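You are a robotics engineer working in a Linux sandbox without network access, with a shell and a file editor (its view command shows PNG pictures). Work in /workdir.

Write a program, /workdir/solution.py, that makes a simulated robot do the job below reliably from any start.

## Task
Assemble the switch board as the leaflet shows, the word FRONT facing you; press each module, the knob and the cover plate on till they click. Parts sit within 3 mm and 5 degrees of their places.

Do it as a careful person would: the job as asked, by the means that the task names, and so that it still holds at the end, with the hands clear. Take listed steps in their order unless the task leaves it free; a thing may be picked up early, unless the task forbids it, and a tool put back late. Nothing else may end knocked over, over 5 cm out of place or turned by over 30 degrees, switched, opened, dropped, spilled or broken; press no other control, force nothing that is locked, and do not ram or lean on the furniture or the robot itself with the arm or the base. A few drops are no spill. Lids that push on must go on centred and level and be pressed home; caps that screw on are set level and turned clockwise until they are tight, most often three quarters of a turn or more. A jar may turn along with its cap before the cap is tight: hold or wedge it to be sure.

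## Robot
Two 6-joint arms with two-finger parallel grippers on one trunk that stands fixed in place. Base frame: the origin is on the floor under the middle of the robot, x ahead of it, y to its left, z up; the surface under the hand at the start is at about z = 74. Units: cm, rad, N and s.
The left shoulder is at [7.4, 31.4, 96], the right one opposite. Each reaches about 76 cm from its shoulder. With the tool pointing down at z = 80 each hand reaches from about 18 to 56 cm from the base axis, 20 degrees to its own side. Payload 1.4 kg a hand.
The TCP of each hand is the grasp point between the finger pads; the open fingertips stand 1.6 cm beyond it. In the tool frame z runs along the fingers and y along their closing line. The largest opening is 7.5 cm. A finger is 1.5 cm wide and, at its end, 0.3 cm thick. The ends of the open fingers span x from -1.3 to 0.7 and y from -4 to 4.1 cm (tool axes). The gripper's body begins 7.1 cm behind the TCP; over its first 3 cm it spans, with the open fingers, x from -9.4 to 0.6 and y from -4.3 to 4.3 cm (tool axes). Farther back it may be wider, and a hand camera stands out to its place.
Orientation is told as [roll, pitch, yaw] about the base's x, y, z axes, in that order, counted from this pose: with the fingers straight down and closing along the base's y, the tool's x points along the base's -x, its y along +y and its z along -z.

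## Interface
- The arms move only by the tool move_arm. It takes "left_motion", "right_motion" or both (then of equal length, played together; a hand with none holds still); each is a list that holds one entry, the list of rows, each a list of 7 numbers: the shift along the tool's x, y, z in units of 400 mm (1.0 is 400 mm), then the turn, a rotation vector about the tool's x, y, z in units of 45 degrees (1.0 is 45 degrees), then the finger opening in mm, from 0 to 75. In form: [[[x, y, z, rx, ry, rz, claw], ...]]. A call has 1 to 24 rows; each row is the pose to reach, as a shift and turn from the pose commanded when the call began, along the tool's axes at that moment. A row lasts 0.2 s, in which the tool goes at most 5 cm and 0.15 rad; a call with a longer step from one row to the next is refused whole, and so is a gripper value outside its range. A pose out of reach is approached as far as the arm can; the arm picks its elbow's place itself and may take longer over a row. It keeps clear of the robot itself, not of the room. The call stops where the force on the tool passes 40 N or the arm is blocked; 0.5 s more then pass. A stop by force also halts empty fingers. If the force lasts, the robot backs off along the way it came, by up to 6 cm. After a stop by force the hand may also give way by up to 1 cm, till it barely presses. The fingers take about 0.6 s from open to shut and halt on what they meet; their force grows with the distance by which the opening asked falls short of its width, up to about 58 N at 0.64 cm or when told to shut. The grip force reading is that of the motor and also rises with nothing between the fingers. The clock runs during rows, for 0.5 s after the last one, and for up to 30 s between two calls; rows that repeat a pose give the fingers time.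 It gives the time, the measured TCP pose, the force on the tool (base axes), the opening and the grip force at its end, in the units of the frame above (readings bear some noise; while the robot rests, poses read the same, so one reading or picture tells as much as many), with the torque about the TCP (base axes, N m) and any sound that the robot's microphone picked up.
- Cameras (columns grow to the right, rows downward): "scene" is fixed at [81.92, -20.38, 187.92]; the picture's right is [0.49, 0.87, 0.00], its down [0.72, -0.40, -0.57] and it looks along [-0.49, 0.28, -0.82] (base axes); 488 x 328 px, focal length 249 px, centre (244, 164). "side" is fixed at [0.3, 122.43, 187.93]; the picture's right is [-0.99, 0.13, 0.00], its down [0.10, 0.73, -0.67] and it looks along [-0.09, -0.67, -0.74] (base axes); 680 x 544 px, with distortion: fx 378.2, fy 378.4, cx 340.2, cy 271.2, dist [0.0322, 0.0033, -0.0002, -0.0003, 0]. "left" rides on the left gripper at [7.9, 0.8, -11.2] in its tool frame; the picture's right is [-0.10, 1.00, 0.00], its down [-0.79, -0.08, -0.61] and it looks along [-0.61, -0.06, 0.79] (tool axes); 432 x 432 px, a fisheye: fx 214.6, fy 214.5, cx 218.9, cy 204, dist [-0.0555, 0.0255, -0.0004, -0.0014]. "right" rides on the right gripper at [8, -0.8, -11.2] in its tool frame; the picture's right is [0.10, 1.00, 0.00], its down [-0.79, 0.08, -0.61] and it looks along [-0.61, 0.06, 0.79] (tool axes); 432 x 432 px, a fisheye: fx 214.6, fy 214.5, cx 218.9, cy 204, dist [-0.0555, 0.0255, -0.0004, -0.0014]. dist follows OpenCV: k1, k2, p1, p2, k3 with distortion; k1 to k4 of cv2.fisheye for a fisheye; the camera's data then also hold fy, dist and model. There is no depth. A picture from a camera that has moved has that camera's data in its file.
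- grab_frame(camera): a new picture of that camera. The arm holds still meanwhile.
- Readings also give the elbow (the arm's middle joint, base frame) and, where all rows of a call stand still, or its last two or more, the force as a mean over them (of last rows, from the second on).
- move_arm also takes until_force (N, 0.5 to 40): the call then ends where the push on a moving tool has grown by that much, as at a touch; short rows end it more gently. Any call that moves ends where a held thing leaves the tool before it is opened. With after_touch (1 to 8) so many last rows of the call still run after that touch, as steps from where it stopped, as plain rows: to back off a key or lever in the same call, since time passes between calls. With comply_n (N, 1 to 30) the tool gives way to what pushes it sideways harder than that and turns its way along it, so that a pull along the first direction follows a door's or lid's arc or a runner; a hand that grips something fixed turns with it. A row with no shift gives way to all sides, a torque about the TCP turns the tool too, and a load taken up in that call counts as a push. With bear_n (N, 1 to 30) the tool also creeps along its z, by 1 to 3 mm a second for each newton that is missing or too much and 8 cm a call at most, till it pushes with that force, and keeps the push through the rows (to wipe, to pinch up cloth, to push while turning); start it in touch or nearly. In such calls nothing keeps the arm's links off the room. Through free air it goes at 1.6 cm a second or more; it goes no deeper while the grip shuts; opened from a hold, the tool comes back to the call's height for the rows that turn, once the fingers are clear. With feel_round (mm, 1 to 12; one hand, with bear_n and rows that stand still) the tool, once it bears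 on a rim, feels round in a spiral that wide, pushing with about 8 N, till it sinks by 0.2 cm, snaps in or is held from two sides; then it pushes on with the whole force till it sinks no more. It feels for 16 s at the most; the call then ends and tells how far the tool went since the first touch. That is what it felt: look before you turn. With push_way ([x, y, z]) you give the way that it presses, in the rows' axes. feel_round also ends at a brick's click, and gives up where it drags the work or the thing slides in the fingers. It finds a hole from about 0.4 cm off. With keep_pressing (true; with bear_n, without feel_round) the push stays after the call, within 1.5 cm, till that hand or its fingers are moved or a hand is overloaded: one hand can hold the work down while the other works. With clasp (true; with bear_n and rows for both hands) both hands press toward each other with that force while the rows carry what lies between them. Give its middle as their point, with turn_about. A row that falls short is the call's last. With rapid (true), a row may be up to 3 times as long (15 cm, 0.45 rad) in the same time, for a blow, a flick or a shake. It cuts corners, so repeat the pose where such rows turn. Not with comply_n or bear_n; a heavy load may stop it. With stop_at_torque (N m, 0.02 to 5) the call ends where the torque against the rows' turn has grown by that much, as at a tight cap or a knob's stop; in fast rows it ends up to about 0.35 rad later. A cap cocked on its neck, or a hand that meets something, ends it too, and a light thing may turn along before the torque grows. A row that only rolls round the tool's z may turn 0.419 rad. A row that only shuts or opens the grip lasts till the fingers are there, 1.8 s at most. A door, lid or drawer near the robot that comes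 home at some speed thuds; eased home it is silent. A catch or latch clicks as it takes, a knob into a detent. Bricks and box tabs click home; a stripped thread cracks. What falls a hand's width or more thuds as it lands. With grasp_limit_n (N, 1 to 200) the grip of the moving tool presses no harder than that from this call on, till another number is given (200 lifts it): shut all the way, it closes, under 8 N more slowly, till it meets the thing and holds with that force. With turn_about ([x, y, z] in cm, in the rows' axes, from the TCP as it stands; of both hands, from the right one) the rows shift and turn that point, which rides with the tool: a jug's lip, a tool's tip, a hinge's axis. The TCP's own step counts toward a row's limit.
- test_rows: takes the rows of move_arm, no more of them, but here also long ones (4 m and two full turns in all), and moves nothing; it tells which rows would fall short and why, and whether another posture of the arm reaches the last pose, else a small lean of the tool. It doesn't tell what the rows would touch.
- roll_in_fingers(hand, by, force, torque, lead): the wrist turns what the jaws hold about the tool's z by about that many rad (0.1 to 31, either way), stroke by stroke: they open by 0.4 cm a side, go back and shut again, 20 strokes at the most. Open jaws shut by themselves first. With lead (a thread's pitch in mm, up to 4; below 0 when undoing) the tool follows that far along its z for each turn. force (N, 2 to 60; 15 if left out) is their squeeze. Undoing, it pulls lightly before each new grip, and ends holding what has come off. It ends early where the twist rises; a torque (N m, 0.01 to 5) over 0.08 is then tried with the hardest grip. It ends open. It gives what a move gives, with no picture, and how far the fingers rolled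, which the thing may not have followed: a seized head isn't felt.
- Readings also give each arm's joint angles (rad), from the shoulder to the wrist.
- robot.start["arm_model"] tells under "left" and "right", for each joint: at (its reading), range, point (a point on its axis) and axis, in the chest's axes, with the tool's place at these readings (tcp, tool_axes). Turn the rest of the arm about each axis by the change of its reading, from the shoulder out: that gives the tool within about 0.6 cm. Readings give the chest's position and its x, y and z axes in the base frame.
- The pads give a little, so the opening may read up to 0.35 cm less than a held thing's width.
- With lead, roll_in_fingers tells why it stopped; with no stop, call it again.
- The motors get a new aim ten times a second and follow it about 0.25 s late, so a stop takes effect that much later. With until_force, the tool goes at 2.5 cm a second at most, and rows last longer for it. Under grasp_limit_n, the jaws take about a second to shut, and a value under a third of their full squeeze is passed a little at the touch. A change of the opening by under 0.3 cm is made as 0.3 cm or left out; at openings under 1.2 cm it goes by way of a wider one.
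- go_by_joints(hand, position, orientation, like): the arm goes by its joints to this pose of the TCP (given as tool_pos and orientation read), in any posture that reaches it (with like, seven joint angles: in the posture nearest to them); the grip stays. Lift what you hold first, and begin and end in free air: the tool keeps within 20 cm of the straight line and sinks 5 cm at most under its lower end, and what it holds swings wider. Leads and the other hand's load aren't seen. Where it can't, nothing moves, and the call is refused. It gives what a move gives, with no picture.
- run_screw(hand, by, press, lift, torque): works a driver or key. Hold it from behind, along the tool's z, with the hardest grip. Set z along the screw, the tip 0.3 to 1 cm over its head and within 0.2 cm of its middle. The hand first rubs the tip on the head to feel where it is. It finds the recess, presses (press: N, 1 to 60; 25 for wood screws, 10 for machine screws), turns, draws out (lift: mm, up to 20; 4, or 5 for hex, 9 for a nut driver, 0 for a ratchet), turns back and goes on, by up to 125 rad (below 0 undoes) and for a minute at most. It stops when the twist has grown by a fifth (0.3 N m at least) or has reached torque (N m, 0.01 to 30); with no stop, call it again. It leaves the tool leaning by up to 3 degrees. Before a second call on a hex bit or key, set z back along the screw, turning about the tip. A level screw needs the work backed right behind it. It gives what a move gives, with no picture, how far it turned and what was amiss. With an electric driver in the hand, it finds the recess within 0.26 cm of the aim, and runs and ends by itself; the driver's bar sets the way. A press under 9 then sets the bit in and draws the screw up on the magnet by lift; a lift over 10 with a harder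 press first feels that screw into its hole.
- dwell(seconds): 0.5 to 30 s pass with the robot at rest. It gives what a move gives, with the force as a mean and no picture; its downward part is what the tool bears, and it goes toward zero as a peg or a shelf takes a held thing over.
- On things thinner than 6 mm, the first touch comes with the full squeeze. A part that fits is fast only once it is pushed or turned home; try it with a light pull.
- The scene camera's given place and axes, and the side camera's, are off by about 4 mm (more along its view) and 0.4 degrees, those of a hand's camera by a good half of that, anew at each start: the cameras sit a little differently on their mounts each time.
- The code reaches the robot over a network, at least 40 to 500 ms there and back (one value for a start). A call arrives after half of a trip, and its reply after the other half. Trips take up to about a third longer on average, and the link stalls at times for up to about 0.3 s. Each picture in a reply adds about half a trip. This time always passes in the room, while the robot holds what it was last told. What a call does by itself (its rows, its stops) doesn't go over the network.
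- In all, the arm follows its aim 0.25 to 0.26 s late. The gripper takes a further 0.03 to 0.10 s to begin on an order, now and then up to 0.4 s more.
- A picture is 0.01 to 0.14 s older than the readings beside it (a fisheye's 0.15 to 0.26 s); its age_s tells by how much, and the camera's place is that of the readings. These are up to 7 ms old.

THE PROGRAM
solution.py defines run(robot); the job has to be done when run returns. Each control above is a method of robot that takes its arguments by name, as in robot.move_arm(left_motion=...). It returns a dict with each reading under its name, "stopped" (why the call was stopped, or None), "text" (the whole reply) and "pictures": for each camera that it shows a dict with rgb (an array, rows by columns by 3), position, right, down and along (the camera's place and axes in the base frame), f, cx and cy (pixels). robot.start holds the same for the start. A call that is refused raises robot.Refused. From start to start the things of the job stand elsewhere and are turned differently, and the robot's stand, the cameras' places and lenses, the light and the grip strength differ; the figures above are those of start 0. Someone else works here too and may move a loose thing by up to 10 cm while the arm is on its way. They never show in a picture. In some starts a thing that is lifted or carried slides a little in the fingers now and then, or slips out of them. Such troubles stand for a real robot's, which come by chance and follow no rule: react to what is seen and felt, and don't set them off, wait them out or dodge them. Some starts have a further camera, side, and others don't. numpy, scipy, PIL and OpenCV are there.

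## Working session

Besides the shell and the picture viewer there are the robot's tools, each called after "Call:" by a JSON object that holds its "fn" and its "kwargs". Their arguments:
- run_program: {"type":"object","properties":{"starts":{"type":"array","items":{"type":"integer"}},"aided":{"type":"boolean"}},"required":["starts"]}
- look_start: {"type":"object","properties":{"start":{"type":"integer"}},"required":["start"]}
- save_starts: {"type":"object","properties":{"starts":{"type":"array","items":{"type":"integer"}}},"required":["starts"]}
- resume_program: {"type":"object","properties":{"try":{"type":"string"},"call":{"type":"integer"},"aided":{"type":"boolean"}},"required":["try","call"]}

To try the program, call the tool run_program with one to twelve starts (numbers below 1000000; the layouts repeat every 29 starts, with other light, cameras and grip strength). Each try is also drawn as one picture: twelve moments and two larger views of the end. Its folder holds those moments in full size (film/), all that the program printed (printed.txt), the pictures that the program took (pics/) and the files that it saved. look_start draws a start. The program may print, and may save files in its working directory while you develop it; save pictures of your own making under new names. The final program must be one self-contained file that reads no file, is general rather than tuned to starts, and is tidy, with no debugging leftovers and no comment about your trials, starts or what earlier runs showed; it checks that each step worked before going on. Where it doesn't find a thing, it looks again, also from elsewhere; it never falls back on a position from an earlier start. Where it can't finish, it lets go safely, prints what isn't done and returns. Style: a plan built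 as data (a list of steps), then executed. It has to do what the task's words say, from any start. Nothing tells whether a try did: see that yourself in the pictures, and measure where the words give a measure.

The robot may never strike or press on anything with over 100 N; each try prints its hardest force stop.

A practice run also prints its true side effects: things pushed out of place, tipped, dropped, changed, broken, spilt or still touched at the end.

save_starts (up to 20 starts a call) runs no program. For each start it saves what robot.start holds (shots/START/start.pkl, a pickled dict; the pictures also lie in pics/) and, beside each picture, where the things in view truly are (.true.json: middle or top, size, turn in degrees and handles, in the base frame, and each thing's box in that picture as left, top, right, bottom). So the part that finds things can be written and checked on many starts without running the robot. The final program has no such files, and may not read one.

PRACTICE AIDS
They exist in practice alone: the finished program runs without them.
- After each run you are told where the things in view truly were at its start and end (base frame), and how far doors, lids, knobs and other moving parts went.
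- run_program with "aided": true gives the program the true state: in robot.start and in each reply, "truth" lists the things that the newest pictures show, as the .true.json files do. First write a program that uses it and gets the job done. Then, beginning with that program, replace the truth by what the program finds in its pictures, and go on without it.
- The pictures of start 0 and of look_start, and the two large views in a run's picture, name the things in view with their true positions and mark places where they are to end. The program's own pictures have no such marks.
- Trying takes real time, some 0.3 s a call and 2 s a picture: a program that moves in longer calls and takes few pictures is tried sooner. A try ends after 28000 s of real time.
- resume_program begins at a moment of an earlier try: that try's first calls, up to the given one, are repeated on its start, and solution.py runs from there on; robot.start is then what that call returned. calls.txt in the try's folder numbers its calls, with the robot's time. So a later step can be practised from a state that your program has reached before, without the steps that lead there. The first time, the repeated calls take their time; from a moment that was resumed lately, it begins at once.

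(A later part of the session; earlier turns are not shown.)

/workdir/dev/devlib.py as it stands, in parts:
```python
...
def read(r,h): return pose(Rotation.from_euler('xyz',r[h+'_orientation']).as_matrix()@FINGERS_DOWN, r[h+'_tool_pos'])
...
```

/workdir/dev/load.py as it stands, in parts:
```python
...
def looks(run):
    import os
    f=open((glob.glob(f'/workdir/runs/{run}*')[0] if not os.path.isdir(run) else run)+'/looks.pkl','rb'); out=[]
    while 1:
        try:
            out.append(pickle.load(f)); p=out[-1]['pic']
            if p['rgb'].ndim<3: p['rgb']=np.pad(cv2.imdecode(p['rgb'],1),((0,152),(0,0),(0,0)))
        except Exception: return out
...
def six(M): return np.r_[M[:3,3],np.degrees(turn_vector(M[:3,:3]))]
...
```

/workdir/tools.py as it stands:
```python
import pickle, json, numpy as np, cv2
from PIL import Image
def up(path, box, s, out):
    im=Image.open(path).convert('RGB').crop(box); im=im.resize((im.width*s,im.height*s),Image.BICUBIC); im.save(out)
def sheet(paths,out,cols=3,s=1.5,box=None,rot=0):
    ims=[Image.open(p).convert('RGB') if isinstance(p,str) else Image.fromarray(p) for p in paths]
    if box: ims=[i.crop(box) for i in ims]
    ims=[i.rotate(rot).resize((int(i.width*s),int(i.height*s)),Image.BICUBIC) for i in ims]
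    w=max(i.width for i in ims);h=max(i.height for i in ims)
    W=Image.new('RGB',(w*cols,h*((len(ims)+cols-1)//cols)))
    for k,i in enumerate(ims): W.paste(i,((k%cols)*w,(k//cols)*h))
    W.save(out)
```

```bash
cd /workdir; cat src/a_geometry.py src/b_parts.py
```

```text
import cmath
import contextlib
import functools
import itertools
import math
import re
from collections import Counter, namedtuple
from dataclasses import dataclass

import cv2
import numpy as np
from scipy.linalg import block_diag
from scipy.spatial.transform import Rotation

# ---------------------------------------------------------------- geometry (cm, degrees)

X, Y, Z = np.eye(3)
FINGERS_DOWN = np.diag([-1.0, 1.0, -1.0])


def turn(vector):
    """The rotation matrix of a rotation vector (rad)."""
    return cv2.Rodrigues(np.asarray(vector, float))[0]


def turn_vector(rotation):
    sine = 0.5 * (rotation - rotation.T)[[2, 0, 1], [1, 2, 0]]
    angle = math.atan2(np.linalg.norm(sine), (np.trace(rotation) - 1) / 2)
    return sine / np.sinc(angle / math.pi) if angle < 3 else Rotation.from_matrix(rotation).as_rotvec()


def square(matrix):
    """The rotation nearest to a matrix."""
    left, _, right = np.linalg.svd(matrix)
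    return left @ right


def about(axis, degrees):
    return turn(np.asarray(axis) * math.radians(degrees))


def pose(rotation=None, place=(0, 0, 0)):
    matrix = np.eye(4)
    if rotation is not None:
        matrix[:3, :3] = rotation
    matrix[:3, 3] = place
    return matrix


def inverse(matrix):
    return pose(matrix[:3, :3].T, -matrix[:3, :3].T @ matrix[:3, 3])


def apply(matrix, points):
    return np.asarray(points, float) @ matrix[:3, :3].T + matrix[:3, 3]


def shifted(matrix, shift):
    return pose(matrix[:3, :3], matrix[:3, 3] + shift)


def turned(matrix, rotation, pivot):
    """A pose after a rotation about a point."""
    return pose(rotation @ matrix[:3, :3], pivot + rotation @ (matrix[:3, 3] - pivot))


def spun(matrix, count):
    """A pose at even steps of a full turn about its own z."""
    return [matrix @ pose(about(Z, 360 * n / count)) for n in range(count)]


def difference(a, b):
    """The shift and the turn (rad) that lead from pose b to pose a."""
    return np.r_[a[:3, 3] - b[:3, 3], turn_vector(a[:3, :3] @ b[:3, :3].T)]


def nudged(matrix, change):
    return pose(square(turn(change[3:]) @ matrix[:3, :3]), matrix[:3, 3] + change[:3])


def blend(a, b, share):
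    return nudged(a, share * difference(b, a))


def apart(a, b):
    """Distance and angle between two poses."""
    change = difference(a, b)
    return float(np.linalg.norm(change[:3])), math.degrees(np.linalg.norm(change[3:]))


def heading(vector):
    return math.degrees(math.atan2(vector[1], vector[0]))


def wrap(degrees, period=360):
    return (degrees + period / 2) % period - period / 2


def unit(vectors):
    return vectors / np.maximum(np.linalg.norm(vectors, axis=-1, keepdims=True), 1e-9)


def reach2d(a, b):
    return math.hypot(a[0] - b[0], a[1] - b[1])


# ---------------------------------------------------------------- the things of the job

WHITE, RED, GREEN, BLACK, DARK, CREAM, SHADE, TEAL, BROWN, WOOD = range(10)
Solid = namedtuple("Solid", "low high paint round")
Grip = namedtuple("Grip", "point axis width depths merit", defaults=[0.0])


@dataclass(eq=False)
class Kind:
    """A sort of thing. It can lie in its rests, and falls into one of them if it is let go in one of its leans.

    Its sag is how far it hangs below the hand's aim when it is carried."""
    name: str
    shape: "Shape"
    rests: list
    symmetry: int
    grips: list
    usual_rests: int = 1
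    leans: tuple = ()
    sag: float = 0.0


def box(width, length, bottom, top, paint, x=0.0, y=0.0):
    return Solid((x - width / 2, y - length / 2, bottom), (x + width / 2, y + length / 2, top), paint, False)


def disc(diameter, bottom, top, paint, x=0.0, y=0.0):
    return box(diameter, diameter, bottom, top, paint, x, y)._replace(round=True)


def outline(solid, spacing):
    """Points along a solid's edges, with the edges' directions."""
    low, high = np.array(solid.low), np.array(solid.high)
    levels = (high[2],) if high[2] - low[2] < 0.05 else (low[2], high[2])
    if solid.round:
        radius = (high[0] - low[0]) / 2
        angles = np.linspace(0, 2 * math.pi, max(8, int(7 * radius / spacing)), endpoint=False)
        ring = np.c_[np.cos(angles), np.sin(angles), 0 * angles]
        return np.vstack([np.c_[radius * ring + [*(low + high)[:2] / 2, z], np.cross(Z, ring)] for z in levels])
    lines = []
    for axis in range(len(levels) + 1):
        spans = [(low[0], high[0]), (low[1], high[1]), levels]
        count = max(1, int((high[axis] - low[axis]) / spacing))
        spans[axis] = low[axis] + (high[axis] - low[axis]) * (np.arange(count) + 0.5) / count
        points = np.stack(np.meshgrid(*spans), -1).reshape(-1, 3)
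        lines.append(np.c_[points, np.tile(np.eye(3)[axis], (len(points), 1))])
    return np.vstack(lines)


class Shape:
    """A rigid thing made of boxes and upright cylinders; SHADE patches stand for holes."""

    def __init__(self, solids, spacing=0.25, bulk=None):
        self.solids, self.bulk = solids, Shape(bulk) if bulk else self
        self.low, self.high, self.paint, self.round = (np.array(column) for column in zip(*solids))
        self.bounds = np.array([self.low.min(0), self.high.max(0)])
        self.middle = self.bounds.mean(0)
        self.radius = np.linalg.norm(self.bounds[1] - self.middle)
        self.points, self.tangents = np.hsplit(np.vstack([outline(solid, spacing) for solid in solids]), 2)

    def cast(self, origin, rays):
        """Where rays first meet the shape: the distance, the solid and the axis of the face."""
        rays = np.where(np.abs(rays) < 1e-9, 1e-9, rays)
        a, b = ((corner - origin).T[:, :, None] / rays.T[:, None] for corner in (self.low, self.high))
        enter, leave = np.minimum(a, b), np.maximum(a, b)
        for index in np.flatnonzero(self.round):
            offset = (origin - (self.low[index] + self.high[index]) / 2)[:2]
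            radius = (self.high[index, 0] - self.low[index, 0]) / 2
            level, along = (rays[:, :2] ** 2).sum(1), rays[:, :2] @ offset
            root = along ** 2 - level * (offset @ offset - radius ** 2)
            half = np.where(root > 0, np.sqrt(np.abs(root)), -1.0)
            enter[:2, index], leave[:2, index] = (-along - half) / level, (-along + half) / level
        near = enter.max(0)
        near = np.where((near < leave.min(0)) & (near > 0), near, np.inf)
        solid, ray = near.argmin(0), np.arange(len(rays))
        return near[solid, ray], solid, enter[:, solid, ray].argmax(0)

    def distance(self, points):
        """How far points lie outside the shape."""
        half = (self.high - self.low) / 2
        beyond = np.abs(points[..., None, :] - self.low - half) - half
        radial = np.linalg.norm((beyond + half)[..., self.round, :2], axis=-1) - half[self.round, 0]
        beyond[..., self.round, :2] = np.stack([radial, np.minimum(radial, 0)], -1)
        outside = np.linalg.norm(np.maximum(beyond, 0), axis=-1) + np.minimum(beyond.max(-1), 0)
        holes = self.paint == SHADE
        in_hole = -beyond[..., holes, :2].max(-1).min(-1, initial=np.inf)
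        return np.maximum(outside[..., ~holes].min(-1), in_hole)


TABLE = 74.0
PITCH, BACK_ROW, FRONT_ROW = 2.25, 3.85, -3.85
FRAME_TOP, BODY, HEAD_TOP, KNOB_TOP, COVER_TOP = 4.0, 2.2, 3.25, 1.7, 0.8
TRAY_FLOOR, RAILS, SHAFT = 0.4, 2.2, 0.95
SLOTS = [(-2.5, BACK_ROW, 1), (-1.5, BACK_ROW, 1), (-0.5, BACK_ROW, 1), (0.5, BACK_ROW, 1), (2, BACK_ROW, 2),
         (-2.5, FRONT_ROW, 1), (-1.5, FRONT_ROW, 1), (0, FRONT_ROW, 2), (1.5, FRONT_ROW, 1), (2.5, FRONT_ROW, 1)]
UPRIGHT, ON_SIDE, ON_END, ON_HEAD = np.eye(3), about(Y, 85), about(X, 83.5), about(Y, 180)


def module_kind(name, pitches, paint, marks=(), symmetry=2):
    width, middle = pitches * PITCH - 0.06, (BODY + HEAD_TOP) / 2
    solids = [box(pitches * PITCH - 0.45, 4.0, 0, BODY, DARK), box(width, 4.5, BODY, HEAD_TOP, paint), *marks]
    grips = [Grip((0, 0, middle), Y, 4.5, (0.55, -0.1)), Grip((0, 0, middle), X, width, (0.55,)),
             Grip((0, 0, HEAD_TOP / 2), Z, HEAD_TOP + 0.1, (0.5, -0.1))]
    rests = [UPRIGHT, ON_SIDE, ON_SIDE.T, ON_END, ON_END.T, ON_HEAD]
    return Kind(name, Shape(solids, bulk=[box(width, 4.5, 0, HEAD_TOP + 0.1, DARK), *marks]), rests, symmetry, grips,
                3 if pitches == 1 else 1, tuple(about(axis, 100) for axis in (X, -X, Y, -Y)))


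def knob_kind():
    solids = [disc(2.7, 0, KNOB_TOP, BLACK), disc(1.6, KNOB_TOP, KNOB_TOP + 0.01, WHITE)]
    grips = [Grip((0, 0, KNOB_TOP / 2 + higher), about(Z, angle) @ Y, 2.7, (0.3,), -higher)
             for higher in (0, 0.45, 0.8) for angle in range(0, 180, 15)]
    grips.append(Grip((0, 0, KNOB_TOP / 2), Z, KNOB_TOP, (0.5,)))
    return Kind("knob", Shape(solids), [UPRIGHT, about(Y, 90), ON_HEAD], 24, grips, leans=(about(Y, 100), about(Y, 20)))


def frame_kind():
    solids = [box(17, 15.2, 0, FRAME_TOP, CREAM)]
    solids += [box(pitches * PITCH - 0.3, 4.12, FRAME_TOP, FRAME_TOP + 0.01, SHADE, column * PITCH, row)
               for column, row, pitches in SLOTS]
    grips = [Grip((0, -6.76, 3.2), Y, 1.69, (0.3,)), Grip((4.5, 6.76, 3.2), Y, 1.69, (0.3,)),
             Grip((0, FRONT_ROW, FRAME_TOP + 0.5), Y, 4.5, (0.3,))]
    grips += [Grip((x, row, 3.2), X, 1.9, (0.3,)) for x in (-7.55, 7.55) for row in (BACK_ROW, FRONT_ROW)]
    return Kind("frame", Shape(solids, 0.4), [UPRIGHT], 1, grips, sag=3.5)


def cover_kind():
    solids = [box(2.53, 17, 0, COVER_TOP, BROWN, x) for x in (-8.135, 8.135)] + [box(13.8, 2.96, 0, COVER_TOP, BROWN)]
    solids += [box(13.8, 2.28, 0, COVER_TOP, BROWN, 0, y) for y in (-7.36, 7.36)]
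    grips = [Grip((0, 0, COVER_TOP / 2), Y, 2.96, (0.1,))]
    grips += [Grip((x, row, COVER_TOP / 2), X, 2.53, (0.1,)) for x in (-8.135, 8.135) for row in (BACK_ROW, FRONT_ROW)]
    return Kind("cover", Shape(solids, 0.4), [UPRIGHT], 2, grips)


def tray_kind(name, width, length):
    solids = [box(width - 0.7, length - 0.7, 0, TRAY_FLOOR, TEAL)]
    solids += [box(0.35, length - 2, 0, 1.4, TEAL, side * (width - 0.35) / 2) for side in (-1, 1)]
    solids += [box(width - 2, 0.35, 0, 1.4, TEAL, 0, side * (length - 0.35) / 2) for side in (-1, 1)]
    return Kind(name, Shape(solids, 0.9), [UPRIGHT], 4 if width == length else 2, [])


WHITE_SWITCH = module_kind("white switch", 1, WHITE)
RED_SWITCH = module_kind("red switch", 1, RED)
PILOT_LIGHT = module_kind("pilot light", 1, GREEN)
BLANK = module_kind("blank", 1, BLACK)
REGULATOR = module_kind("fan regulator", 2, WHITE, [disc(0.55, HEAD_TOP, 4.3, DARK)])
OUTLET = module_kind("outlet", 2, WHITE, [disc(size, HEAD_TOP, HEAD_TOP + 0.01, DARK, x, y) for size, x, y in
                                          ((0.7, 0, 1.17), (0.5, -0.95, -0.87), (0.5, 0.95, -0.87))], 1)
KNOB, FRAME, COVER = knob_kind(), frame_kind(), cover_kind()
MODULE_TRAY, COVER_TRAY = tray_kind("module tray", 27, 25), tray_kind("cover tray", 25, 25)
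TRAYS, SQUARE_MODULES = [MODULE_TRAY, COVER_TRAY], [REGULATOR, OUTLET]
PARTS = [WHITE_SWITCH, RED_SWITCH, PILOT_LIGHT, BLANK, REGULATOR, OUTLET, KNOB]
FITTED = [*PARTS, COVER]

RESTING = (0.8, 0.8, 0.03, 0.003, 0.003, 0.15)
IN_HAND = (0.025, 0.15, 0.3, 0.02, 0.08, 0.02)
ANYHOW = (0.5, 0.5, 0.8, 0.06, 0.06, 0.1)
TUMBLED = (2.0, 2.0, 1.0, 0.12, 0.12, 0.15)
ANYWHERE = (4.0, 4.0, 0.03, 0.003, 0.003, 0.3)


class Thing:
    """A thing, where it is taken to be, and how far a picture may change that (cm, rad)."""

    def __init__(self, kind, place=None, slack=RESTING, shape=None):
        self.kind, self.pose, self.slack, self.shape = kind, place, slack, shape or kind.shape
        self.crosswise, self.ousted, self.lead = 0.0, None, None

    def suspect(self, evidence):
        """Take in evidence that this is the regulator, which looks square but isn't, lying across its pose."""
        self.crosswise += evidence * (self.kind is REGULATOR)

    def at(self, place):
        return Thing(self.kind, place, self.slack, self.shape)

    @property
    def middle(self):
        return apply(self.pose, self.shape.middle)


def resting(kind, rotation, spot, floor):
    """The pose of a thing that lies on a floor with its middle over a spot."""
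    middle = rotation @ kind.shape.middle
    return pose(rotation, (spot[0] - middle[0], spot[1] - middle[1], floor - (kind.shape.points @ rotation[2]).min()))
```

```bash
cd /workdir; cat dev/show.py dev/load.py; sed -n 1,60p dev/spy.py; awk '$1>=1170 && $1<=1400' runs/062_start351/log.txt | cut -c1-220
```

```text
exec(open('dev/load.py').read())
Ls=looks(sys.argv[1]); ims=[]; idx=list(map(int,sys.argv[2].split(','))); s=float(sys.argv[3]) if len(sys.argv)>3 else 1.2
box=(0,0,432,270) if s<2 else (80,20,352,250)
for i in idx:
    l=Ls[i]; v=View(l['pic'],l['mount'],l['tool2'],l['gap'],l['wood']); im=draw(v,things_of(l['after']) if len(sys.argv)<5 else [],s,box,False).copy()
    cv2.putText(im,f"{i} t={l['clock']:.0f}",(5,20),0,.6,(255,255,0),2); ims.append(im)
sheet(ims,'v/a.png',min(len(ims),int(1600/ims[0].shape[1])),1)
import glob
for f in sorted(glob.glob('/workdir/src/*.py'))+['/workdir/dev/devlib.py']: exec(compile(open(f).read(),f,'exec'))
import sys; sys.path.insert(0,'/workdir')
from tools import sheet
KINDS={k.name:k for k in NAMES.values()}
def looks(run):
    import os
    f=open((glob.glob(f'/workdir/runs/{run}*')[0] if not os.path.isdir(run) else run)+'/looks.pkl','rb'); out=[]
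    while 1:
        try:
            out.append(pickle.load(f)); p=out[-1]['pic']
            if p['rgb'].ndim<3: p['rgb']=np.pad(cv2.imdecode(p['rgb'],1),((0,152),(0,0),(0,0)))
        except Exception: return out
def things_of(state):
    out=[]
    for n,p,s,so in state:
        t=Thing(KINDS[n],p.copy(),[x for x in (RESTING,IN_HAND,ANYHOW,s) if x==s][0]); out.append(t)
        if so: t.shape=Shape([Solid(*x) for x in so],.3)
    return out
def six(M): return np.r_[M[:3,3],np.degrees(turn_vector(M[:3,:3]))]
def info(v,t,o):
    g,a=gain(v,t,o); return '%s@%s up%s sup %.2f gain %.2f area %d share %.2f rating %.0f'%(t.kind.name,t.middle.round(1),t.pose[2,:3].round(1),support(v,[t],o)[1][0],g/max(a,1),a,v.share_in_sight(t),rating(v,t,o)[0])
def view_of(l,key='tool2'): return View(l['pic'],l['mount'],l[key],l['gap'],l['wood'])


import pickle,time
np.set_printoptions(suppress=True,precision=2,linewidth=200)
LOGF=open('log.txt','w'); REC=open('looks.pkl','wb'); SPY=[]; VERBOSE=[]
def log(*a): print('%4.0f'%SPY[0].clock,*a,file=LOGF,flush=True)
def extra(r): return [l for l in r['text'].split('\n') if not l.startswith(('left_','right_','chest','clock','truth','left joints','right joints','stops so far'))]
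def six(M): return np.r_[M[:3,3],np.degrees(turn_vector(M[:3,:3]))]
class Spy:
    def __init__(s,robot): s.r=robot; s.start=robot.start; s.Refused=robot.Refused; s.truth=None; s.pic=None; s.clock=0; s.n=0; s.calls=0; SPY.append(s)
    def __getattr__(s,n):
        f=getattr(s.r,n)
        def g(**k):
            s.calls+=1; r=f(**k); s.clock=r.get('clock',s.clock)
            if n=='grab_frame': s.pic=r['pictures'][k['camera']]; s.truth=r.get('truth')
            if n=='grab_frame' and 'heard' in r['text']: log('   grab',extra(r))
            if n=='move_arm' and (extra(r) or r['stopped'] or VERBOSE): log('   call',s.calls,r['stopped'],[x[:230] for x in extra(r)],r[('left' if 'left_motion' in k else 'right')+'_ft_force'])
            return r
        return g
def _state(things): return [(t.kind.name,t.pose.copy(),t.slack,None if t.shape is t.kind.shape else [tuple(x) for x in t.shape.solids]) for t in things]
def _wrap(cls,name,f):
    old=getattr(cls,name); setattr(cls,name,lambda *a,**k:f(old,*a,**k))
def _look(old,B,arm,trust_grip=False):
    S=SPY[0]; was=list(B.things); rec=dict(side=arm.side,mount=arm.mount,given=arm.given_mount,wood=arm.wood,tool=arm.tool,gap=arm.gap,before=_state(was),reading=arm.reading,errors=arm.errors.copy(),spread=arm.errors_spread.copy(),first=arm.local_error is None,trust=trust_grip,in_hand=B.in_hand,held=was.index(B.held) if B.held else None,expected={k.name:n for k,n in B.expected.items()})
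    v=old(B,arm,trust_grip); pic=dict(S.pic); pic['rgb']=cv2.imencode('.png',pic['rgb'][:280])[1]
    rec.update(pic=pic,truth=S.truth,tool2=v.tool.copy(),after=_state(B.things),clock=S.clock,call=S.calls); pickle.dump(rec,REC); REC.flush()
    ch=['-%s%s'%(t.kind.name,t.middle[:2].round()) for t in was if t not in B.things]+['+%s%s'%(t.kind.name,t.middle[:2].round()) for t in B.things if t not in was]
    d=apart(rec['tool'],v.tool)
    if ch or d[0]>1 or d[1]>3: log('  look#%d'%S.n,'hand %.1f %.1f'%d,*ch)
    S.n+=1; return v
_wrap(Watch,'look',_look)
def _pick(old,B,t,mv):
    log('pick?',t.kind.name,t.middle.round(1),'up',t.pose[2,:3].round(1),mv.arm.side,'tilt %.0f'%math.degrees(math.asin((t.pose@mv.hold.tool)[2,0])),'w',mv.hold.width,'open %.1f'%mv.opening,'merit %.1f'%mv.merit,'last' if mv.target is None else mv.target[:2,3],'#%d call %d'%(SPY[0].n,SPY[0].calls))
    ok=old(B,t,mv); log('   ',ok,mv.arm.gap if ok else GAPS[-2:],six(B.in_hand@mv.hold.tool) if ok else ''); return ok
_wrap(Bench,'pick',_pick)
_bo=by_outline
def by_outline(view,others):
    t=_bo(view,others); log('   outline',t and (six(t.pose),support(view,[t],others))); return t
def _sf(old,arm,o):
    r=old(arm,o); GAPS.append(arm.gap); return r
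GAPS=[]; _wrap(Arm,'set_fingers',_sf)
def _recover(old,B):
    import sys; log('RECOVER #%d call %d'%(SPY[0].n,SPY[0].calls)); return old(B)
_wrap(Bench,'recover',_recover)
def _trouble(s,*a): log('TROUBLE',*a); Exception.__init__(s,*a)
Trouble.__init__=_trouble
def _press(old,arm,tool,forces):
    n=SPY[0].calls; r=old(arm,tool,forces); log('press',arm.clicks,SPY[0].calls-n-1,six(inverse(tool)@arm.tool)); return r
_wrap(Arm,'press',_press)
_sits=sits
def sits(bench,thing,step,play=1.0):
    r=_sits(bench,thing,step,play)
    if reach2d(thing.middle,bench.board.middle)<11: log('   off#%d'%(SPY[0].n-1),six(inverse(bench.board.pose@step.place)@thing.pose),r)
    return r
def _mount(old,B,t,place):
    log('MOUNT',t.kind.name,six(inverse(B.board.pose@place)@t.pose),'board',six(B.board.pose)[[0,1,5]],'#%d call %d'%(SPY[0].n,SPY[0].calls)); return old(B,t,place)
_wrap(Bench,'mount',_mount)
_run=run
def run(robot):
    t0=time.process_time(); _run(Spy(robot)); log('END cpu %.0f'%(time.process_time()-t0))
1171    call 611 None ['heard: snap'] [1.6, -1.9, 24.7]
1174 press 1 4 [-0.2  -0.13  0.21  0.31 -0.34 -0.07]
1176 MOUNT blank [ 0.08 -0.01  1.36 -0.22 -0.    0.  ] board [ 31.24   6.52 -90.53] #198 call 613
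1176 pick? knob [61.4  0.3 75.2] up [ 0. -0.  1.] left tilt -40 w 2.7 open 4.1 merit 9.3 [32.02 30.  ] #199 call 614
1195     False [0.0, 4.08] 
1252 TROUBLE the knob is nowhere to be seen
1252 RECOVER #212 call 647
1264   look#213 hand 0.2 0.3 +knob[62. -1.]
1264 pick? knob [62.4 -0.7 75.3] up [ 0. -0.  1.] left tilt -55 w 2.7 open 4.9 merit 7.7 [31.59 30.  ] #214 call 652
1291     False [0.0, 4.86] 
1316   look#220 hand 0.1 0.1 +knob[67. -1.]
1316 pick? knob [67.1 -1.  75.7] up [-1.  0.  0.] right tilt -50 w 2.7 open 4.9 merit 12.1 [32.79 29.57] #221 call 670
1363     True 2.83 [-0.01  0.05 -0.02  0.01  0.52  0.01]
1377 pick? knob [34.  30.8 75.4] up [-1.  0.  0.] left tilt 25 w 2.7 open 4.9 merit 11.7 [33.05 30.25] #227 call 688
1390   look#227 hand 0.0 0.1 -knob[34. 31.]
1390     False [2.83, 4.9] 
1395   look#228 hand 1.6 0.1 -frame[31.  6.] +frame[28.  7.]
```

```bash
cd /workdir; cat > /tmp/t.py <<'E'
exec(open('dev/load.py').read())
Ls=looks('062_start351')
for i,l in enumerate(Ls):
    if i in(0,3,5,10,100,150,190) or i>=197 and i<260:
        s={n:p for n,p,_,_ in l['after']}
        print(i,l['side'],'%.0f'%l['clock'],l['call'],'tool',l['tool2'][:3,3].round(1),'gap',l['gap'],*['%s %s'%(k[:6],six(s[k])[[0,1,5]].round(1)) for k in('module tray','cover tray','frame','knob') if k in s])
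E
python3 /tmp/t.py
```

```text
0 left 7 4 tool [45.2 21.9 94.2] gap 7.5 module [52.6 11.7 90.4] knob [61.7  0.4 -0. ]
3 left 26 10 tool [31.8 32.2 89.8] gap 7.5 module [52.8 11.6 90.1] frame [ 51.4 -14.3  91. ] knob [61.5  0.4  0. ]
5 right 40 16 tool [36.3 -3.4 92. ] gap 7.5 module [53.  11.6 88.8] cover  [ 51.  -38.4  79.5] frame [ 51.1 -14.1  90. ] knob [61.5  0.4  0. ]
10 right 63 28 tool [33.7 13.8 84.3] gap 1.67 module [52.8 11.6 89.2] cover  [ 51.  -38.4  79.5] frame [29.4  6.9 -0.1] knob [61.7  0.3 -0. ]
100 left 591 308 tool [32.1 31.5 81.1] gap 6.71 module [52.9 11.4 90.3] cover  [ 51.4 -38.7  82.7] frame [ 31.1   6.5 -90.7] knob [61.6  0.3 -0.1]
150 left 880 465 tool [26.9  6.5 84.2] gap 1.6 module [52.8 11.5 89.1] cover  [ 51.4 -38.7  82.7] frame [ 31.2   6.5 -91.1] knob [61.5  0.3 -0.2]
190 left 1124 585 tool [31.8 30.1 82.4] gap 6.73 module [54.  11.  -0.3] cover  [ 51.4 -38.7  82.7] frame [ 31.1   6.3 -91.3] knob [61.4  0.3 -0.2]
197 left 1154 602 tool [27.4  1.1 80.8] gap 4.41 module [54.1 10.6 -0.1] cover  [ 51.4 -38.7  82.7] frame [ 31.2   6.5 -90.5] knob [61.4  0.3 -0.2]
198 left 1176 614 tool [27.1  0.9 84.2] gap 1.61 module [54.  10.5 -0.1] cover  [ 51.4 -38.7  82.7] frame [ 31.2   6.4 -90.6] knob [61.4  0.3 -0.2]
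199 left 1184 616 tool [60.4  0.8 81.8] gap 4.1 module [53.8 11.  -0.1] cover  [ 51.7 -38.7  83.4] frame [ 31.2   6.4 -90.6] knob [61.6  0.5 -0.2]
200 left 1186 618 tool [60.8  0.8 80.7] gap 4.1 module [54.  10.9  0.7] cover  [ 51.6 -38.7  83.7] frame [ 31.2   6.4 -90.6] knob [61.5  0.5  0. ]
201 left 1189 620 tool [60.7  1.4 77.1] gap 4.1 module [54.  10.9 -0.2] cover  [ 51.6 -38.8  84.6] frame [ 31.2   6.4 -90.6] knob [61.5  0.5 -0. ]
202 left 1195 624 tool [60.4  1.4 80.8] gap 4.08 module [54.  10.7 -0.4] cover  [ 51.4 -38.9  82.9] frame [ 31.2   6.4 -90.6]
203 left 1199 626 tool [43.1 -0.4 93.1] gap 7.49 module [54.  10.5 -0.5] cover  [ 51.4 -38.9  82.9] frame [ 31.1   6.2 -91. ]
204 right 1210 629 tool [36.  -3.3 92.4] gap 7.47 module [54.1 10.6 -0.4] cover  [ 51.4 -39.   83.1] frame [ 31.1   6.3 -90.8]
205 left 1219 632 tool [56.4 25.8 96.4] gap 7.49 module [54.  10.7 -0.9] cover  [ 51.4 -39.   83.1] frame [ 31.1   6.3 -90.8]
206 left 1222 634 tool [45.6 22.  93.4] gap 7.49 module [53.7 10.6 -0.4] cover  [ 51.4 -39.   83.1] frame [ 31.1   6.3 -91. ]
207 left 1227 636 tool [29.6  2.5 89.8] gap 7.49 module [53.5 10.3 -1.6] cover  [ 51.4 -39.   83.1] frame [ 31.1   6.2 -90.9]
208 right 1236 639 tool [ 45.9 -28.6  93.3] gap 7.47 module [53.8 10.6 -0.8] cover  [ 51.5 -38.1  82.8] frame [ 31.1   6.2 -90.9]
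209 left 1243 642 tool [46.5 39.  93.4] gap 7.49 module [53.6 10.5 -0.4] cover  [ 51.5 -38.1  82.8] frame [ 31.1   6.2 -91.3]
210 left 1247 644 tool [31.9 31.9 89.5] gap 7.49 module [53.6 10.3 -1.2] cover  [ 51.5 -38.1  82.8] frame [ 31.    6.2 -90.8]
211 right 1252 647 tool [ 31.8 -32.1  90.3] gap 7.47 module [53.6 10.3 -1.2] cover  [ 51.7 -38.4  83.2] frame [ 30.9   6.3 -90.5]
212 right 1255 649 tool [ 31.9 -32.1  95. ] gap 7.47 module [53.6 10.3 -1.2] cover  [ 51.5 -38.4  83.1] frame [ 31.    6.4 -91.4]
213 left 1264 652 tool [43.2 -0.3 93.4] gap 7.49 module [53.6 10.4  0.1] cover  [ 51.5 -38.4  83.1] frame [ 31.1   6.2 -91.1] knob [62.4 -0.7 -0. ]
214 left 1279 654 tool [60.9 -1.3 81.7] gap 4.88 module [53.6 10.4 -0.1] cover  [ 51.5 -38.4  83.1] frame [ 31.1   6.2 -91.1] knob [62.4 -0.5  0. ]
215 left 1281 656 tool [61.1 -1.3 80.3] gap 4.88 module [53.8 10.5 -0.1] cover  [ 51.5 -38.4  83.1] frame [ 31.1   6.2 -91.1] knob [62.4 -0.5  0. ]
216 left 1284 658 tool [61.2 -0.8 76.8] gap 4.88 module [53.7 10.6 -0.5] cover  [ 51.5 -38.4  83.1] frame [ 31.1   6.2 -91.1] knob [62.4 -0.5  0. ]
217 left 1291 662 tool [61.1 -0.5 81.2] gap 4.88 module [54.1 10.5  2.3] cover  [ 51.5 -38.4  83.1] frame [ 31.1   6.2 -91.1]
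218 left 1296 664 tool [43.1 -0.4 92.8] gap 7.49 module [54.3 10.7  3.5] cover  [ 51.5 -38.4  83.1] frame [ 31.1   6.2 -91. ]
219 right 1306 667 tool [36.1 -3.3 92.2] gap 7.47 module [55.6 10.2 93.6] cover  [ 51.4 -38.8  83.3] frame [ 31.1   6.3 -90.6]
220 left 1316 670 tool [56.5 25.8 96.5] gap 7.49 module [55.5 10.  94.8] cover  [ 51.4 -38.8  83.3] frame [ 31.1   6.3 -90.6] knob [66.2 -1.   0.7]
221 right 1350 674 tool [66.1 -1.3 81.7] gap 4.86 module [55.4 10.4 93.1] cover  [ 51.4 -38.8  83.3] frame [ 31.1   6.3 -90.6] knob [65.8 -1.  -1.6]
222 right 1352 676 tool [65.5 -1.1 80.1] gap 4.86 module [55.7 10.4 92.9] cover  [ 51.4 -38.8  83.3] frame [ 31.1   6.3 -90.6] knob [65.8 -1.  -1.6]
223 right 1354 678 tool [65.5 -0.9 76.5] gap 4.86 module [55.8 10.5 93.7] cover  [ 51.4 -38.8  83.3] frame [ 31.1   6.3 -90.6] knob [65.8 -1.  -1.6]
224 right 1363 681 tool [64.6 -1.5 79.1] gap 2.83 module [55.8 10.5 93.7] cover  [ 51.4 -38.8  83.3] frame [ 31.1   6.3 -90.6] knob [64.8 -1.5 -3.2]
225 right 1369 683 tool [32.8 29.4 80. ] gap 2.6 module [55.5 10.5 95. ] cover  [ 51.4 -38.8  83.3] frame [ 31.1   6.3 -90.6] knob [33.  29.6 23.1]
226 right 1377 688 tool [33.  30.1 83. ] gap 4.9 module [55.3 10.5 95.5] cover  [ 51.4 -38.8  83.3] frame [ 31.1   6.3 -90.6] knob [33.3 30.4 23.5]
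227 left 1390 692 tool [34.2 31.  81.5] gap 4.88 module [47.2 17.9  5.4] cover  [ 51.4 -38.8  83.3] frame [ 31.1   6.3 -90.6]
228 left 1395 694 tool [33.5 31.8 89.6] gap 7.49 module [47.2 17.9  5.9] cover  [ 51.4 -38.8  83.3] frame [ 28.4   7.2 -85.3]
229 left 1400 696 tool [45.3 21.9 93.6] gap 7.49 module [46.9 18.   4.6] cover  [ 51.4 -38.8  83.3] frame [ 28.4   7.2 -85.3]
230 left 1404 698 tool [46.8 38.8 93.2] gap 7.49 module [46.3 17.9  3.1] cover  [ 51.4 -38.8  83.3] frame [ 28.4   7.2 -85.3] knob [34.3 29.7  4.6]
231 left 1408 700 tool [36.4 29.7 82.3] gap 4.88 module [46.3 17.8  3.7] cover  [ 51.4 -38.8  83.3] frame [ 28.5   7.1 -85.7]
232 left 1412 702 tool [31.8 31.7 89.5] gap 7.49 module [46.1 18.   4.3] cover  [ 51.4 -38.8  83.3] frame [ 27.5   7.3 -85.2]
233 left 1415 704 tool [45.2 22.  93.6] gap 7.49 module [45.6 18.   4.5] cover  [ 51.4 -38.8  83.3] frame [ 27.5   7.3 -85.2]
234 left 1418 706 tool [46.6 38.8 93.2] gap 7.49 module [45.6 18.   5.1] cover  [ 51.4 -38.8  83.3] frame [ 27.5   7.3 -85.2] knob [  36.    29.9 -125.7]
235 left 1423 708 tool [35.3 29.8 82.1] gap 4.88 module [45.4 17.9  3.8] cover  [ 51.4 -38.8  83.3] frame [ 27.1   7.2 -85.7] knob [  36.1   29.8 -121.7]
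236 left 1426 710 tool [35.4 29.6 81.7] gap 4.88 module [45.5 18.1  4.7] cover  [ 51.4 -38.8  83.3] frame [ 27.1   7.2 -85.4] knob [34.3 29.5 11. ]
237 left 1429 712 tool [35.4 29.6 80.1] gap 4.88 module [45.4 18.2  4.7] cover  [ 51.4 -38.8  83.3] frame [ 27.    7.2 -85.4] knob [34.3 29.5 11.4]
238 left 1431 714 tool [35.2 29.8 76.5] gap 4.88 module [45.3 18.1  4.5] cover  [ 51.4 -38.8  83.3] frame [ 27.    7.2 -85.4] knob [34.3 29.4 11.9]
239 left 1435 716 tool [35.3 29.6 76.5] gap 4.88 module [45.3 18.1  4.6] cover  [ 51.4 -38.8  83.3] frame [ 27.    7.2 -85.4] knob [34.3 29.4 11.6]
240 left 1445 720 tool [34.8 29.4 81.2] gap 4.86 module [45.4 18.4  7.1] cover  [ 51.4 -38.8  83.3] frame [ 27.    7.2 -85.8] knob [34.3 28.2 12.6]
241 left 1465 722 tool [34.9 28.1 81.6] gap 3.86 module [ 48.3  20.5 103.6] cover  [ 51.4 -38.8  83.3] frame [ 27.    7.2 -85.8] knob [34.2 28.3 11.1]
242 left 1468 724 tool [35.  28.1 80.1] gap 3.86 module [ 48.2  20.5 103.7] cover  [ 51.4 -38.8  83.3] frame [ 27.    7.2 -85.8] knob [34.2 28.4 10.2]
243 left 1470 726 tool [35.  28.2 76.8] gap 3.86 module [ 48.2  20.5 103.7] cover  [ 51.4 -38.8  83.3] frame [ 27.    7.2 -85.8] knob [34.1 28.5 11.4]
244 left 1481 730 tool [34.6 28.3 81.4] gap 3.93 module [ 48.5  20.5 103.1] cover  [ 51.4 -38.8  83.3] frame [ 27.    7.2 -85.8] knob [34.3 28.3 11.6]
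245 left 1501 733 tool [34.2 28.2 81.7] gap 3.63 module [ 48.8  20.5 103.4] cover  [ 51.4 -38.8  83.3] frame [ 27.    7.2 -85.8] knob [34.2 28.1 10.5]
246 left 1503 735 tool [34.4 28.1 80.2] gap 3.63 module [ 48.8  20.5 103.3] cover  [ 51.4 -38.8  83.3] frame [ 27.    7.2 -85.8] knob [34.2 28.1  9.8]
247 left 1506 737 tool [34.4 28.1 77. ] gap 3.63 module [ 48.8  20.3 102.8] cover  [ 51.4 -38.8  83.3] frame [ 27.    7.2 -85.8] knob [34.4 28.2 11. ]
248 left 1511 740 tool [34.1 28.1 81.7] gap 2.58 module [ 48.7  20.4 103.3] cover  [ 51.4 -38.8  83.3] frame [ 27.    7.2 -85.8] knob [34.  28.1  9.3]
249 left 1519 743 tool [24.9 30.8 79.9] gap 2.58 module [ 48.8  20.5 103.4] cover  [ 51.4 -38.8  83.3] frame [ 26.9   7.4 -85.4] knob [ 24.9  30.9 -70.7]
250 left 1528 748 tool [24.5 30.6 81.4] gap 3.59 module [ 48.9  20.3 103.2] cover  [ 51.4 -38.8  83.3] frame [ 26.9   7.3 -85.4] knob [ 25.1  30.8 -68.6]
251 left 1531 750 tool [24.3 30.5 86.2] gap 3.59 module [ 48.9  20.4 103.2] cover  [ 51.4 -38.8  83.3] frame [ 27.    7.4 -86.3] knob [ 25.2  30.9 -68.6]
252 left 1536 752 tool [25.2 29.2 81.5] gap 4.88 module [ 48.7  20.5 103.3] cover  [ 51.4 -38.8  83.3] frame [ 27.    7.4 -86.3]
253 left 1543 755 tool [31.7 31.9 89.5] gap 7.49 module [ 48.9  20.3 103.6] cover  [ 51.4 -38.8  83.3] frame [ 27.2   7.4 -85.5] knob [25.2 30.1 -0. ]
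254 left 1551 757 tool [25.8 30.1 81. ] gap 4.88 module [ 48.9  20.3 103.6] cover  [ 51.4 -38.8  83.3] frame [ 27.    7.3 -85.4] knob [25.  30.2 -0. ]
255 left 1559 760 tool [24.7 29.3 81.5] gap 4.88 module [ 48.8  20.3 103.4] cover  [ 51.4 -38.8  83.3] frame [ 27.    7.3 -85.4] knob [ 25.1  30.8 -68.7]
256 left 1561 762 tool [24.9 29.3 79.9] gap 4.88 module [ 48.8  20.5 103.5] cover  [ 51.4 -38.8  83.3] frame [ 27.    7.3 -85.4] knob [ 25.1  30.8 -68. ]
257 left 1564 764 tool [25.  29.5 76.5] gap 4.88 module [ 48.8  20.5 103.5] cover  [ 51.4 -38.8  83.3] frame [ 27.    7.3 -85.4] knob [ 25.   30.8 -67.1]
258 left 1568 767 tool [24.8 29.6 81.3] gap 2.6 module [ 48.8  20.3 103.5] cover  [ 51.4 -38.8  83.3] frame [ 27.    7.3 -85.4] knob [ 24.8  30.9 -68.1]
259 left 1579 770 tool [25.2 36.  79.4] gap 2.6 module [ 48.8  20.1 103. ] cover  [ 51.4 -38.8  83.3] frame [ 27.    7.3 -85.4] knob [25.3 36.5 88.8]
```

```bash
cd /workdir; python3 dev/show.py 062_start351 224,225,226,227,228,229 1.2; ls runs/062_start351; sed -n 680,700p runs/062_start351/calls.txt | cut -c1-260; cat src/d0_kinematics.py
```

```text
calls.txt
film
film.png
log.txt
looks.pkl
pics
printed.txt
solution.py
680 1363.3 s move_arm
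681 1363.5 s grab_frame
682 1369.3 s move_arm
683 1369.5 s grab_frame
684 1372.0 s move_arm
685 1373.3 s move_arm
686 1375.0 s move_arm
687 1377.2 s move_arm
688 1377.5 s grab_frame
689 1383.4 s move_arm
690 1386.7 s move_arm
691 1389.9 s move_arm
692 1390.1 s grab_frame
693 1395.2 s move_arm
694 1395.4 s grab_frame
695 1400.3 s move_arm
696 1400.5 s grab_frame
697 1403.6 s move_arm
698 1403.8 s grab_frame
699 1408.1 s move_arm
700 1408.3 s grab_frame

# ---------------------------------------------------------------- arms

JOINTS = [0, 1, 3, 4, 5, 6]
ELBOW_NEARLY_STRAIGHT = 0.5


class Kinematics:
    """One arm: a swing, three pitch joints in one plane, a sideways bend and a roll."""

    def __init__(self, start, side):
        model, chest = start["arm_model"][side], np.array(start["chest position"])
        self.home = np.array(model["at"])[JOINTS]
        self.limits = np.array(model["range"])[JOINTS]
        self.limits[2, 0] = ELBOW_NEARLY_STRAIGHT
        self.points = np.array(model["point"])[JOINTS] + chest
        self.axes = unit(np.array(model["axis"])[JOINTS])
        self.home_tool = pose(square(np.array(model["tool_axes"]).T), np.array(model["tcp"]) + chest)
        self.base, self.ahead = self.points[0], np.cross(self.axes[1], Z)
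        wrist = self.points[5] + self.axes[5] * ((self.points[4] - self.points[5]) @ self.axes[5])
        self.wrist = apply(inverse(self.home_tool), wrist)
        self.links = [self.in_plane(link) for link in np.diff([*self.points[:4], wrist], axis=0)]

    def in_plane(self, vector):
        return complex(vector @ self.ahead, vector[2])

    def chain(self, angles):
        """The tool's pose, and its motion (shift, turn) for each joint."""
        moved, points, axes = np.eye(4), [], []
        for point, axis, change in zip(self.points, self.axes, angles - self.home):
            points.append(apply(moved, point))
            axes.append(moved[:3, :3] @ axis)
            moved = moved @ turned(np.eye(4), turn(axis * change), point)
        tool = moved @ self.home_tool
        return tool, np.hstack([np.cross(axes, tool[:3, 3] - points), axes]).T

    def tool(self, angles):
        return self.chain(angles)[0]

    def angles(self, tool):
        """The joint angles for a pose of the tool; the elbow is straight where the arm is too short."""
        shoulder, upper, fore, hand = self.links
        wrist = apply(tool, self.wrist) - self.base
        swing = wrap(heading(wrist) - heading(self.ahead))
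        back = about(Z, -swing)
        change = back @ tool[:3, :3] @ self.home_tool[:3, :3].T
        roll_axis, side = change @ self.axes[5], self.axes[1]
        bend = math.asin(side @ self.axes[5]) - math.asin(min(1, max(-1, side @ roll_axis)))
        pitch = cmath.phase(self.in_plane(roll_axis) / self.in_plane(self.axes[5]))
        span = self.in_plane(back @ wrist) - shoulder - hand * cmath.rect(1, pitch)
        cosine = (abs(span) ** 2 - abs(upper) ** 2 - abs(fore) ** 2) / (2 * abs(upper * fore))
        elbow = -math.acos(min(1, max(-1, cosine))) - cmath.phase(fore / upper)
        lift = cmath.phase(span / (upper + fore * cmath.rect(1, elbow)))
        rest = turn(-self.axes[4] * bend) @ turn(side * pitch) @ change
        roll = turn_vector(rest) @ self.axes[5]
        angles = self.home + [math.radians(swing) * self.axes[0, 2], -lift, -elbow, lift + elbow - pitch, bend, roll]
        middle = self.limits.mean(1)
        return middle + wrap(angles - middle, 2 * math.pi)

    def margin(self, angles):
        """How far the joints stay from the ends of their ranges (rad)."""
        return np.minimum(angles - self.limits[:, 0], self.limits[:, 1] - angles).min()
```

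View /workdir/v/a.png

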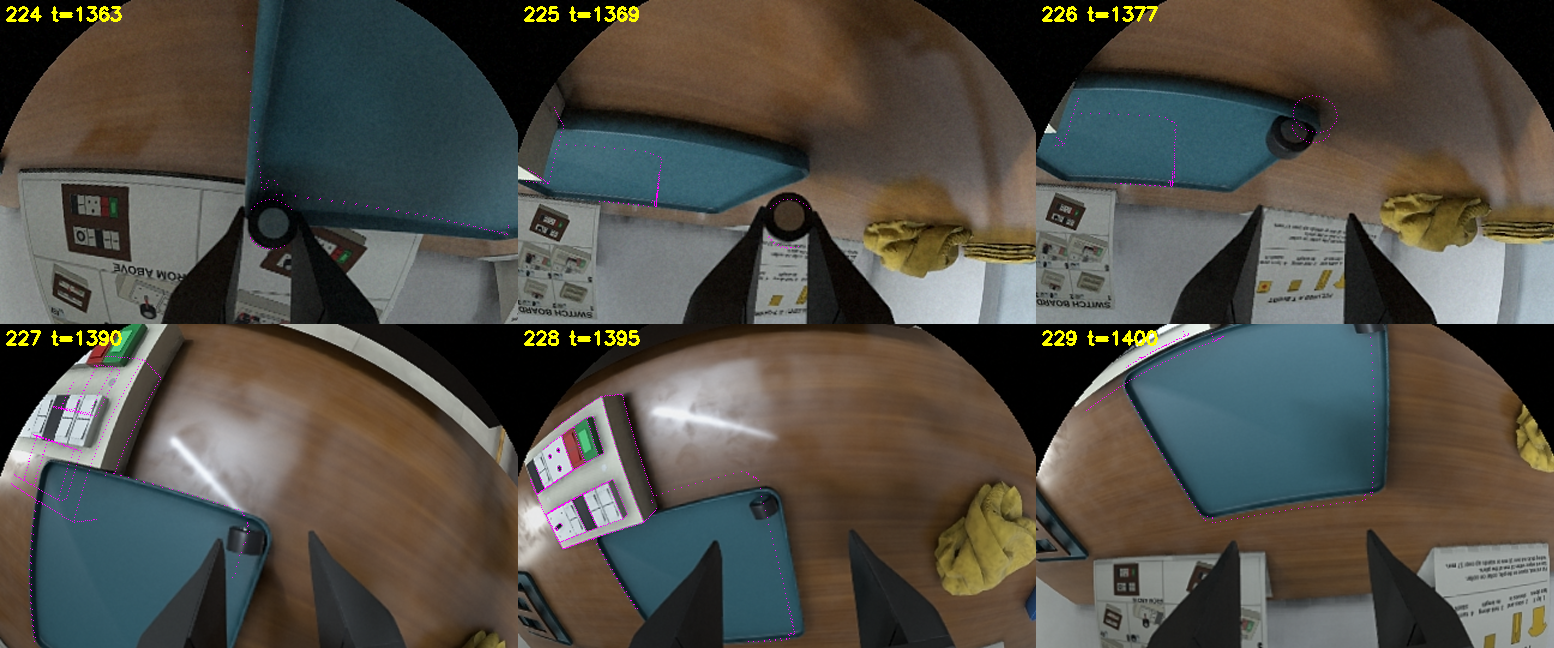

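```bash
cd /workdir; cat dev/bench.py; cat > /tmp/t.py <<'E'
exec(open('dev/bench.py').read())
Ls=looks('062_start351')
for i in (223,224,225,226):
    l=Ls[i]; print(i,six(l['tool2']).round(1),'reading',six(l['reading']).round(1),l['tool2'][:3,2].round(2))
E
python3 /tmp/t.py; grep -n "" runs/062_start351/printed.txt | tail -30 | cut -c1-250
```

```text
exec(open('dev/load.py').read())
import time
np.set_printoptions(suppress=True,precision=2,linewidth=200)
exec(open('dev/resume.py').read())
class Fake:
    start=pickle.load(open('/workdir/shots/1/start.pkl','rb'))
def bench_at(run,i): return restore(Fake(),run,i)
def bench_at(run,i):
    B=restore(Fake(),run,i); B.left.local_error=B.right.local_error=None; return B
223 [ 65.5  -0.9  76.5   2.  130.2  -1.1] reading [ 65.8  -0.7  76.1   7.4 131.    2.1] [ 0.76 -0.03 -0.65]
224 [ 64.6  -1.5  79.1   1.3 132.9  -3.3] reading [ 64.9  -1.4  78.7   6.8 133.7  -0.1] [ 0.73 -0.05 -0.68]
225 [ 32.8  29.4  80.  -34.  125.   15.3] reading [ 32.8  29.2  79.3 -28.9 128.3  18.8] [ 0.68  0.38 -0.63]
226 [ 33.   30.1  83.  -32.6 123.6  17. ] reading [ 33.   30.   82.1 -27.4 127.4  20.9] [ 0.69  0.4  -0.6 ]
1:The switch board is assembled.
```

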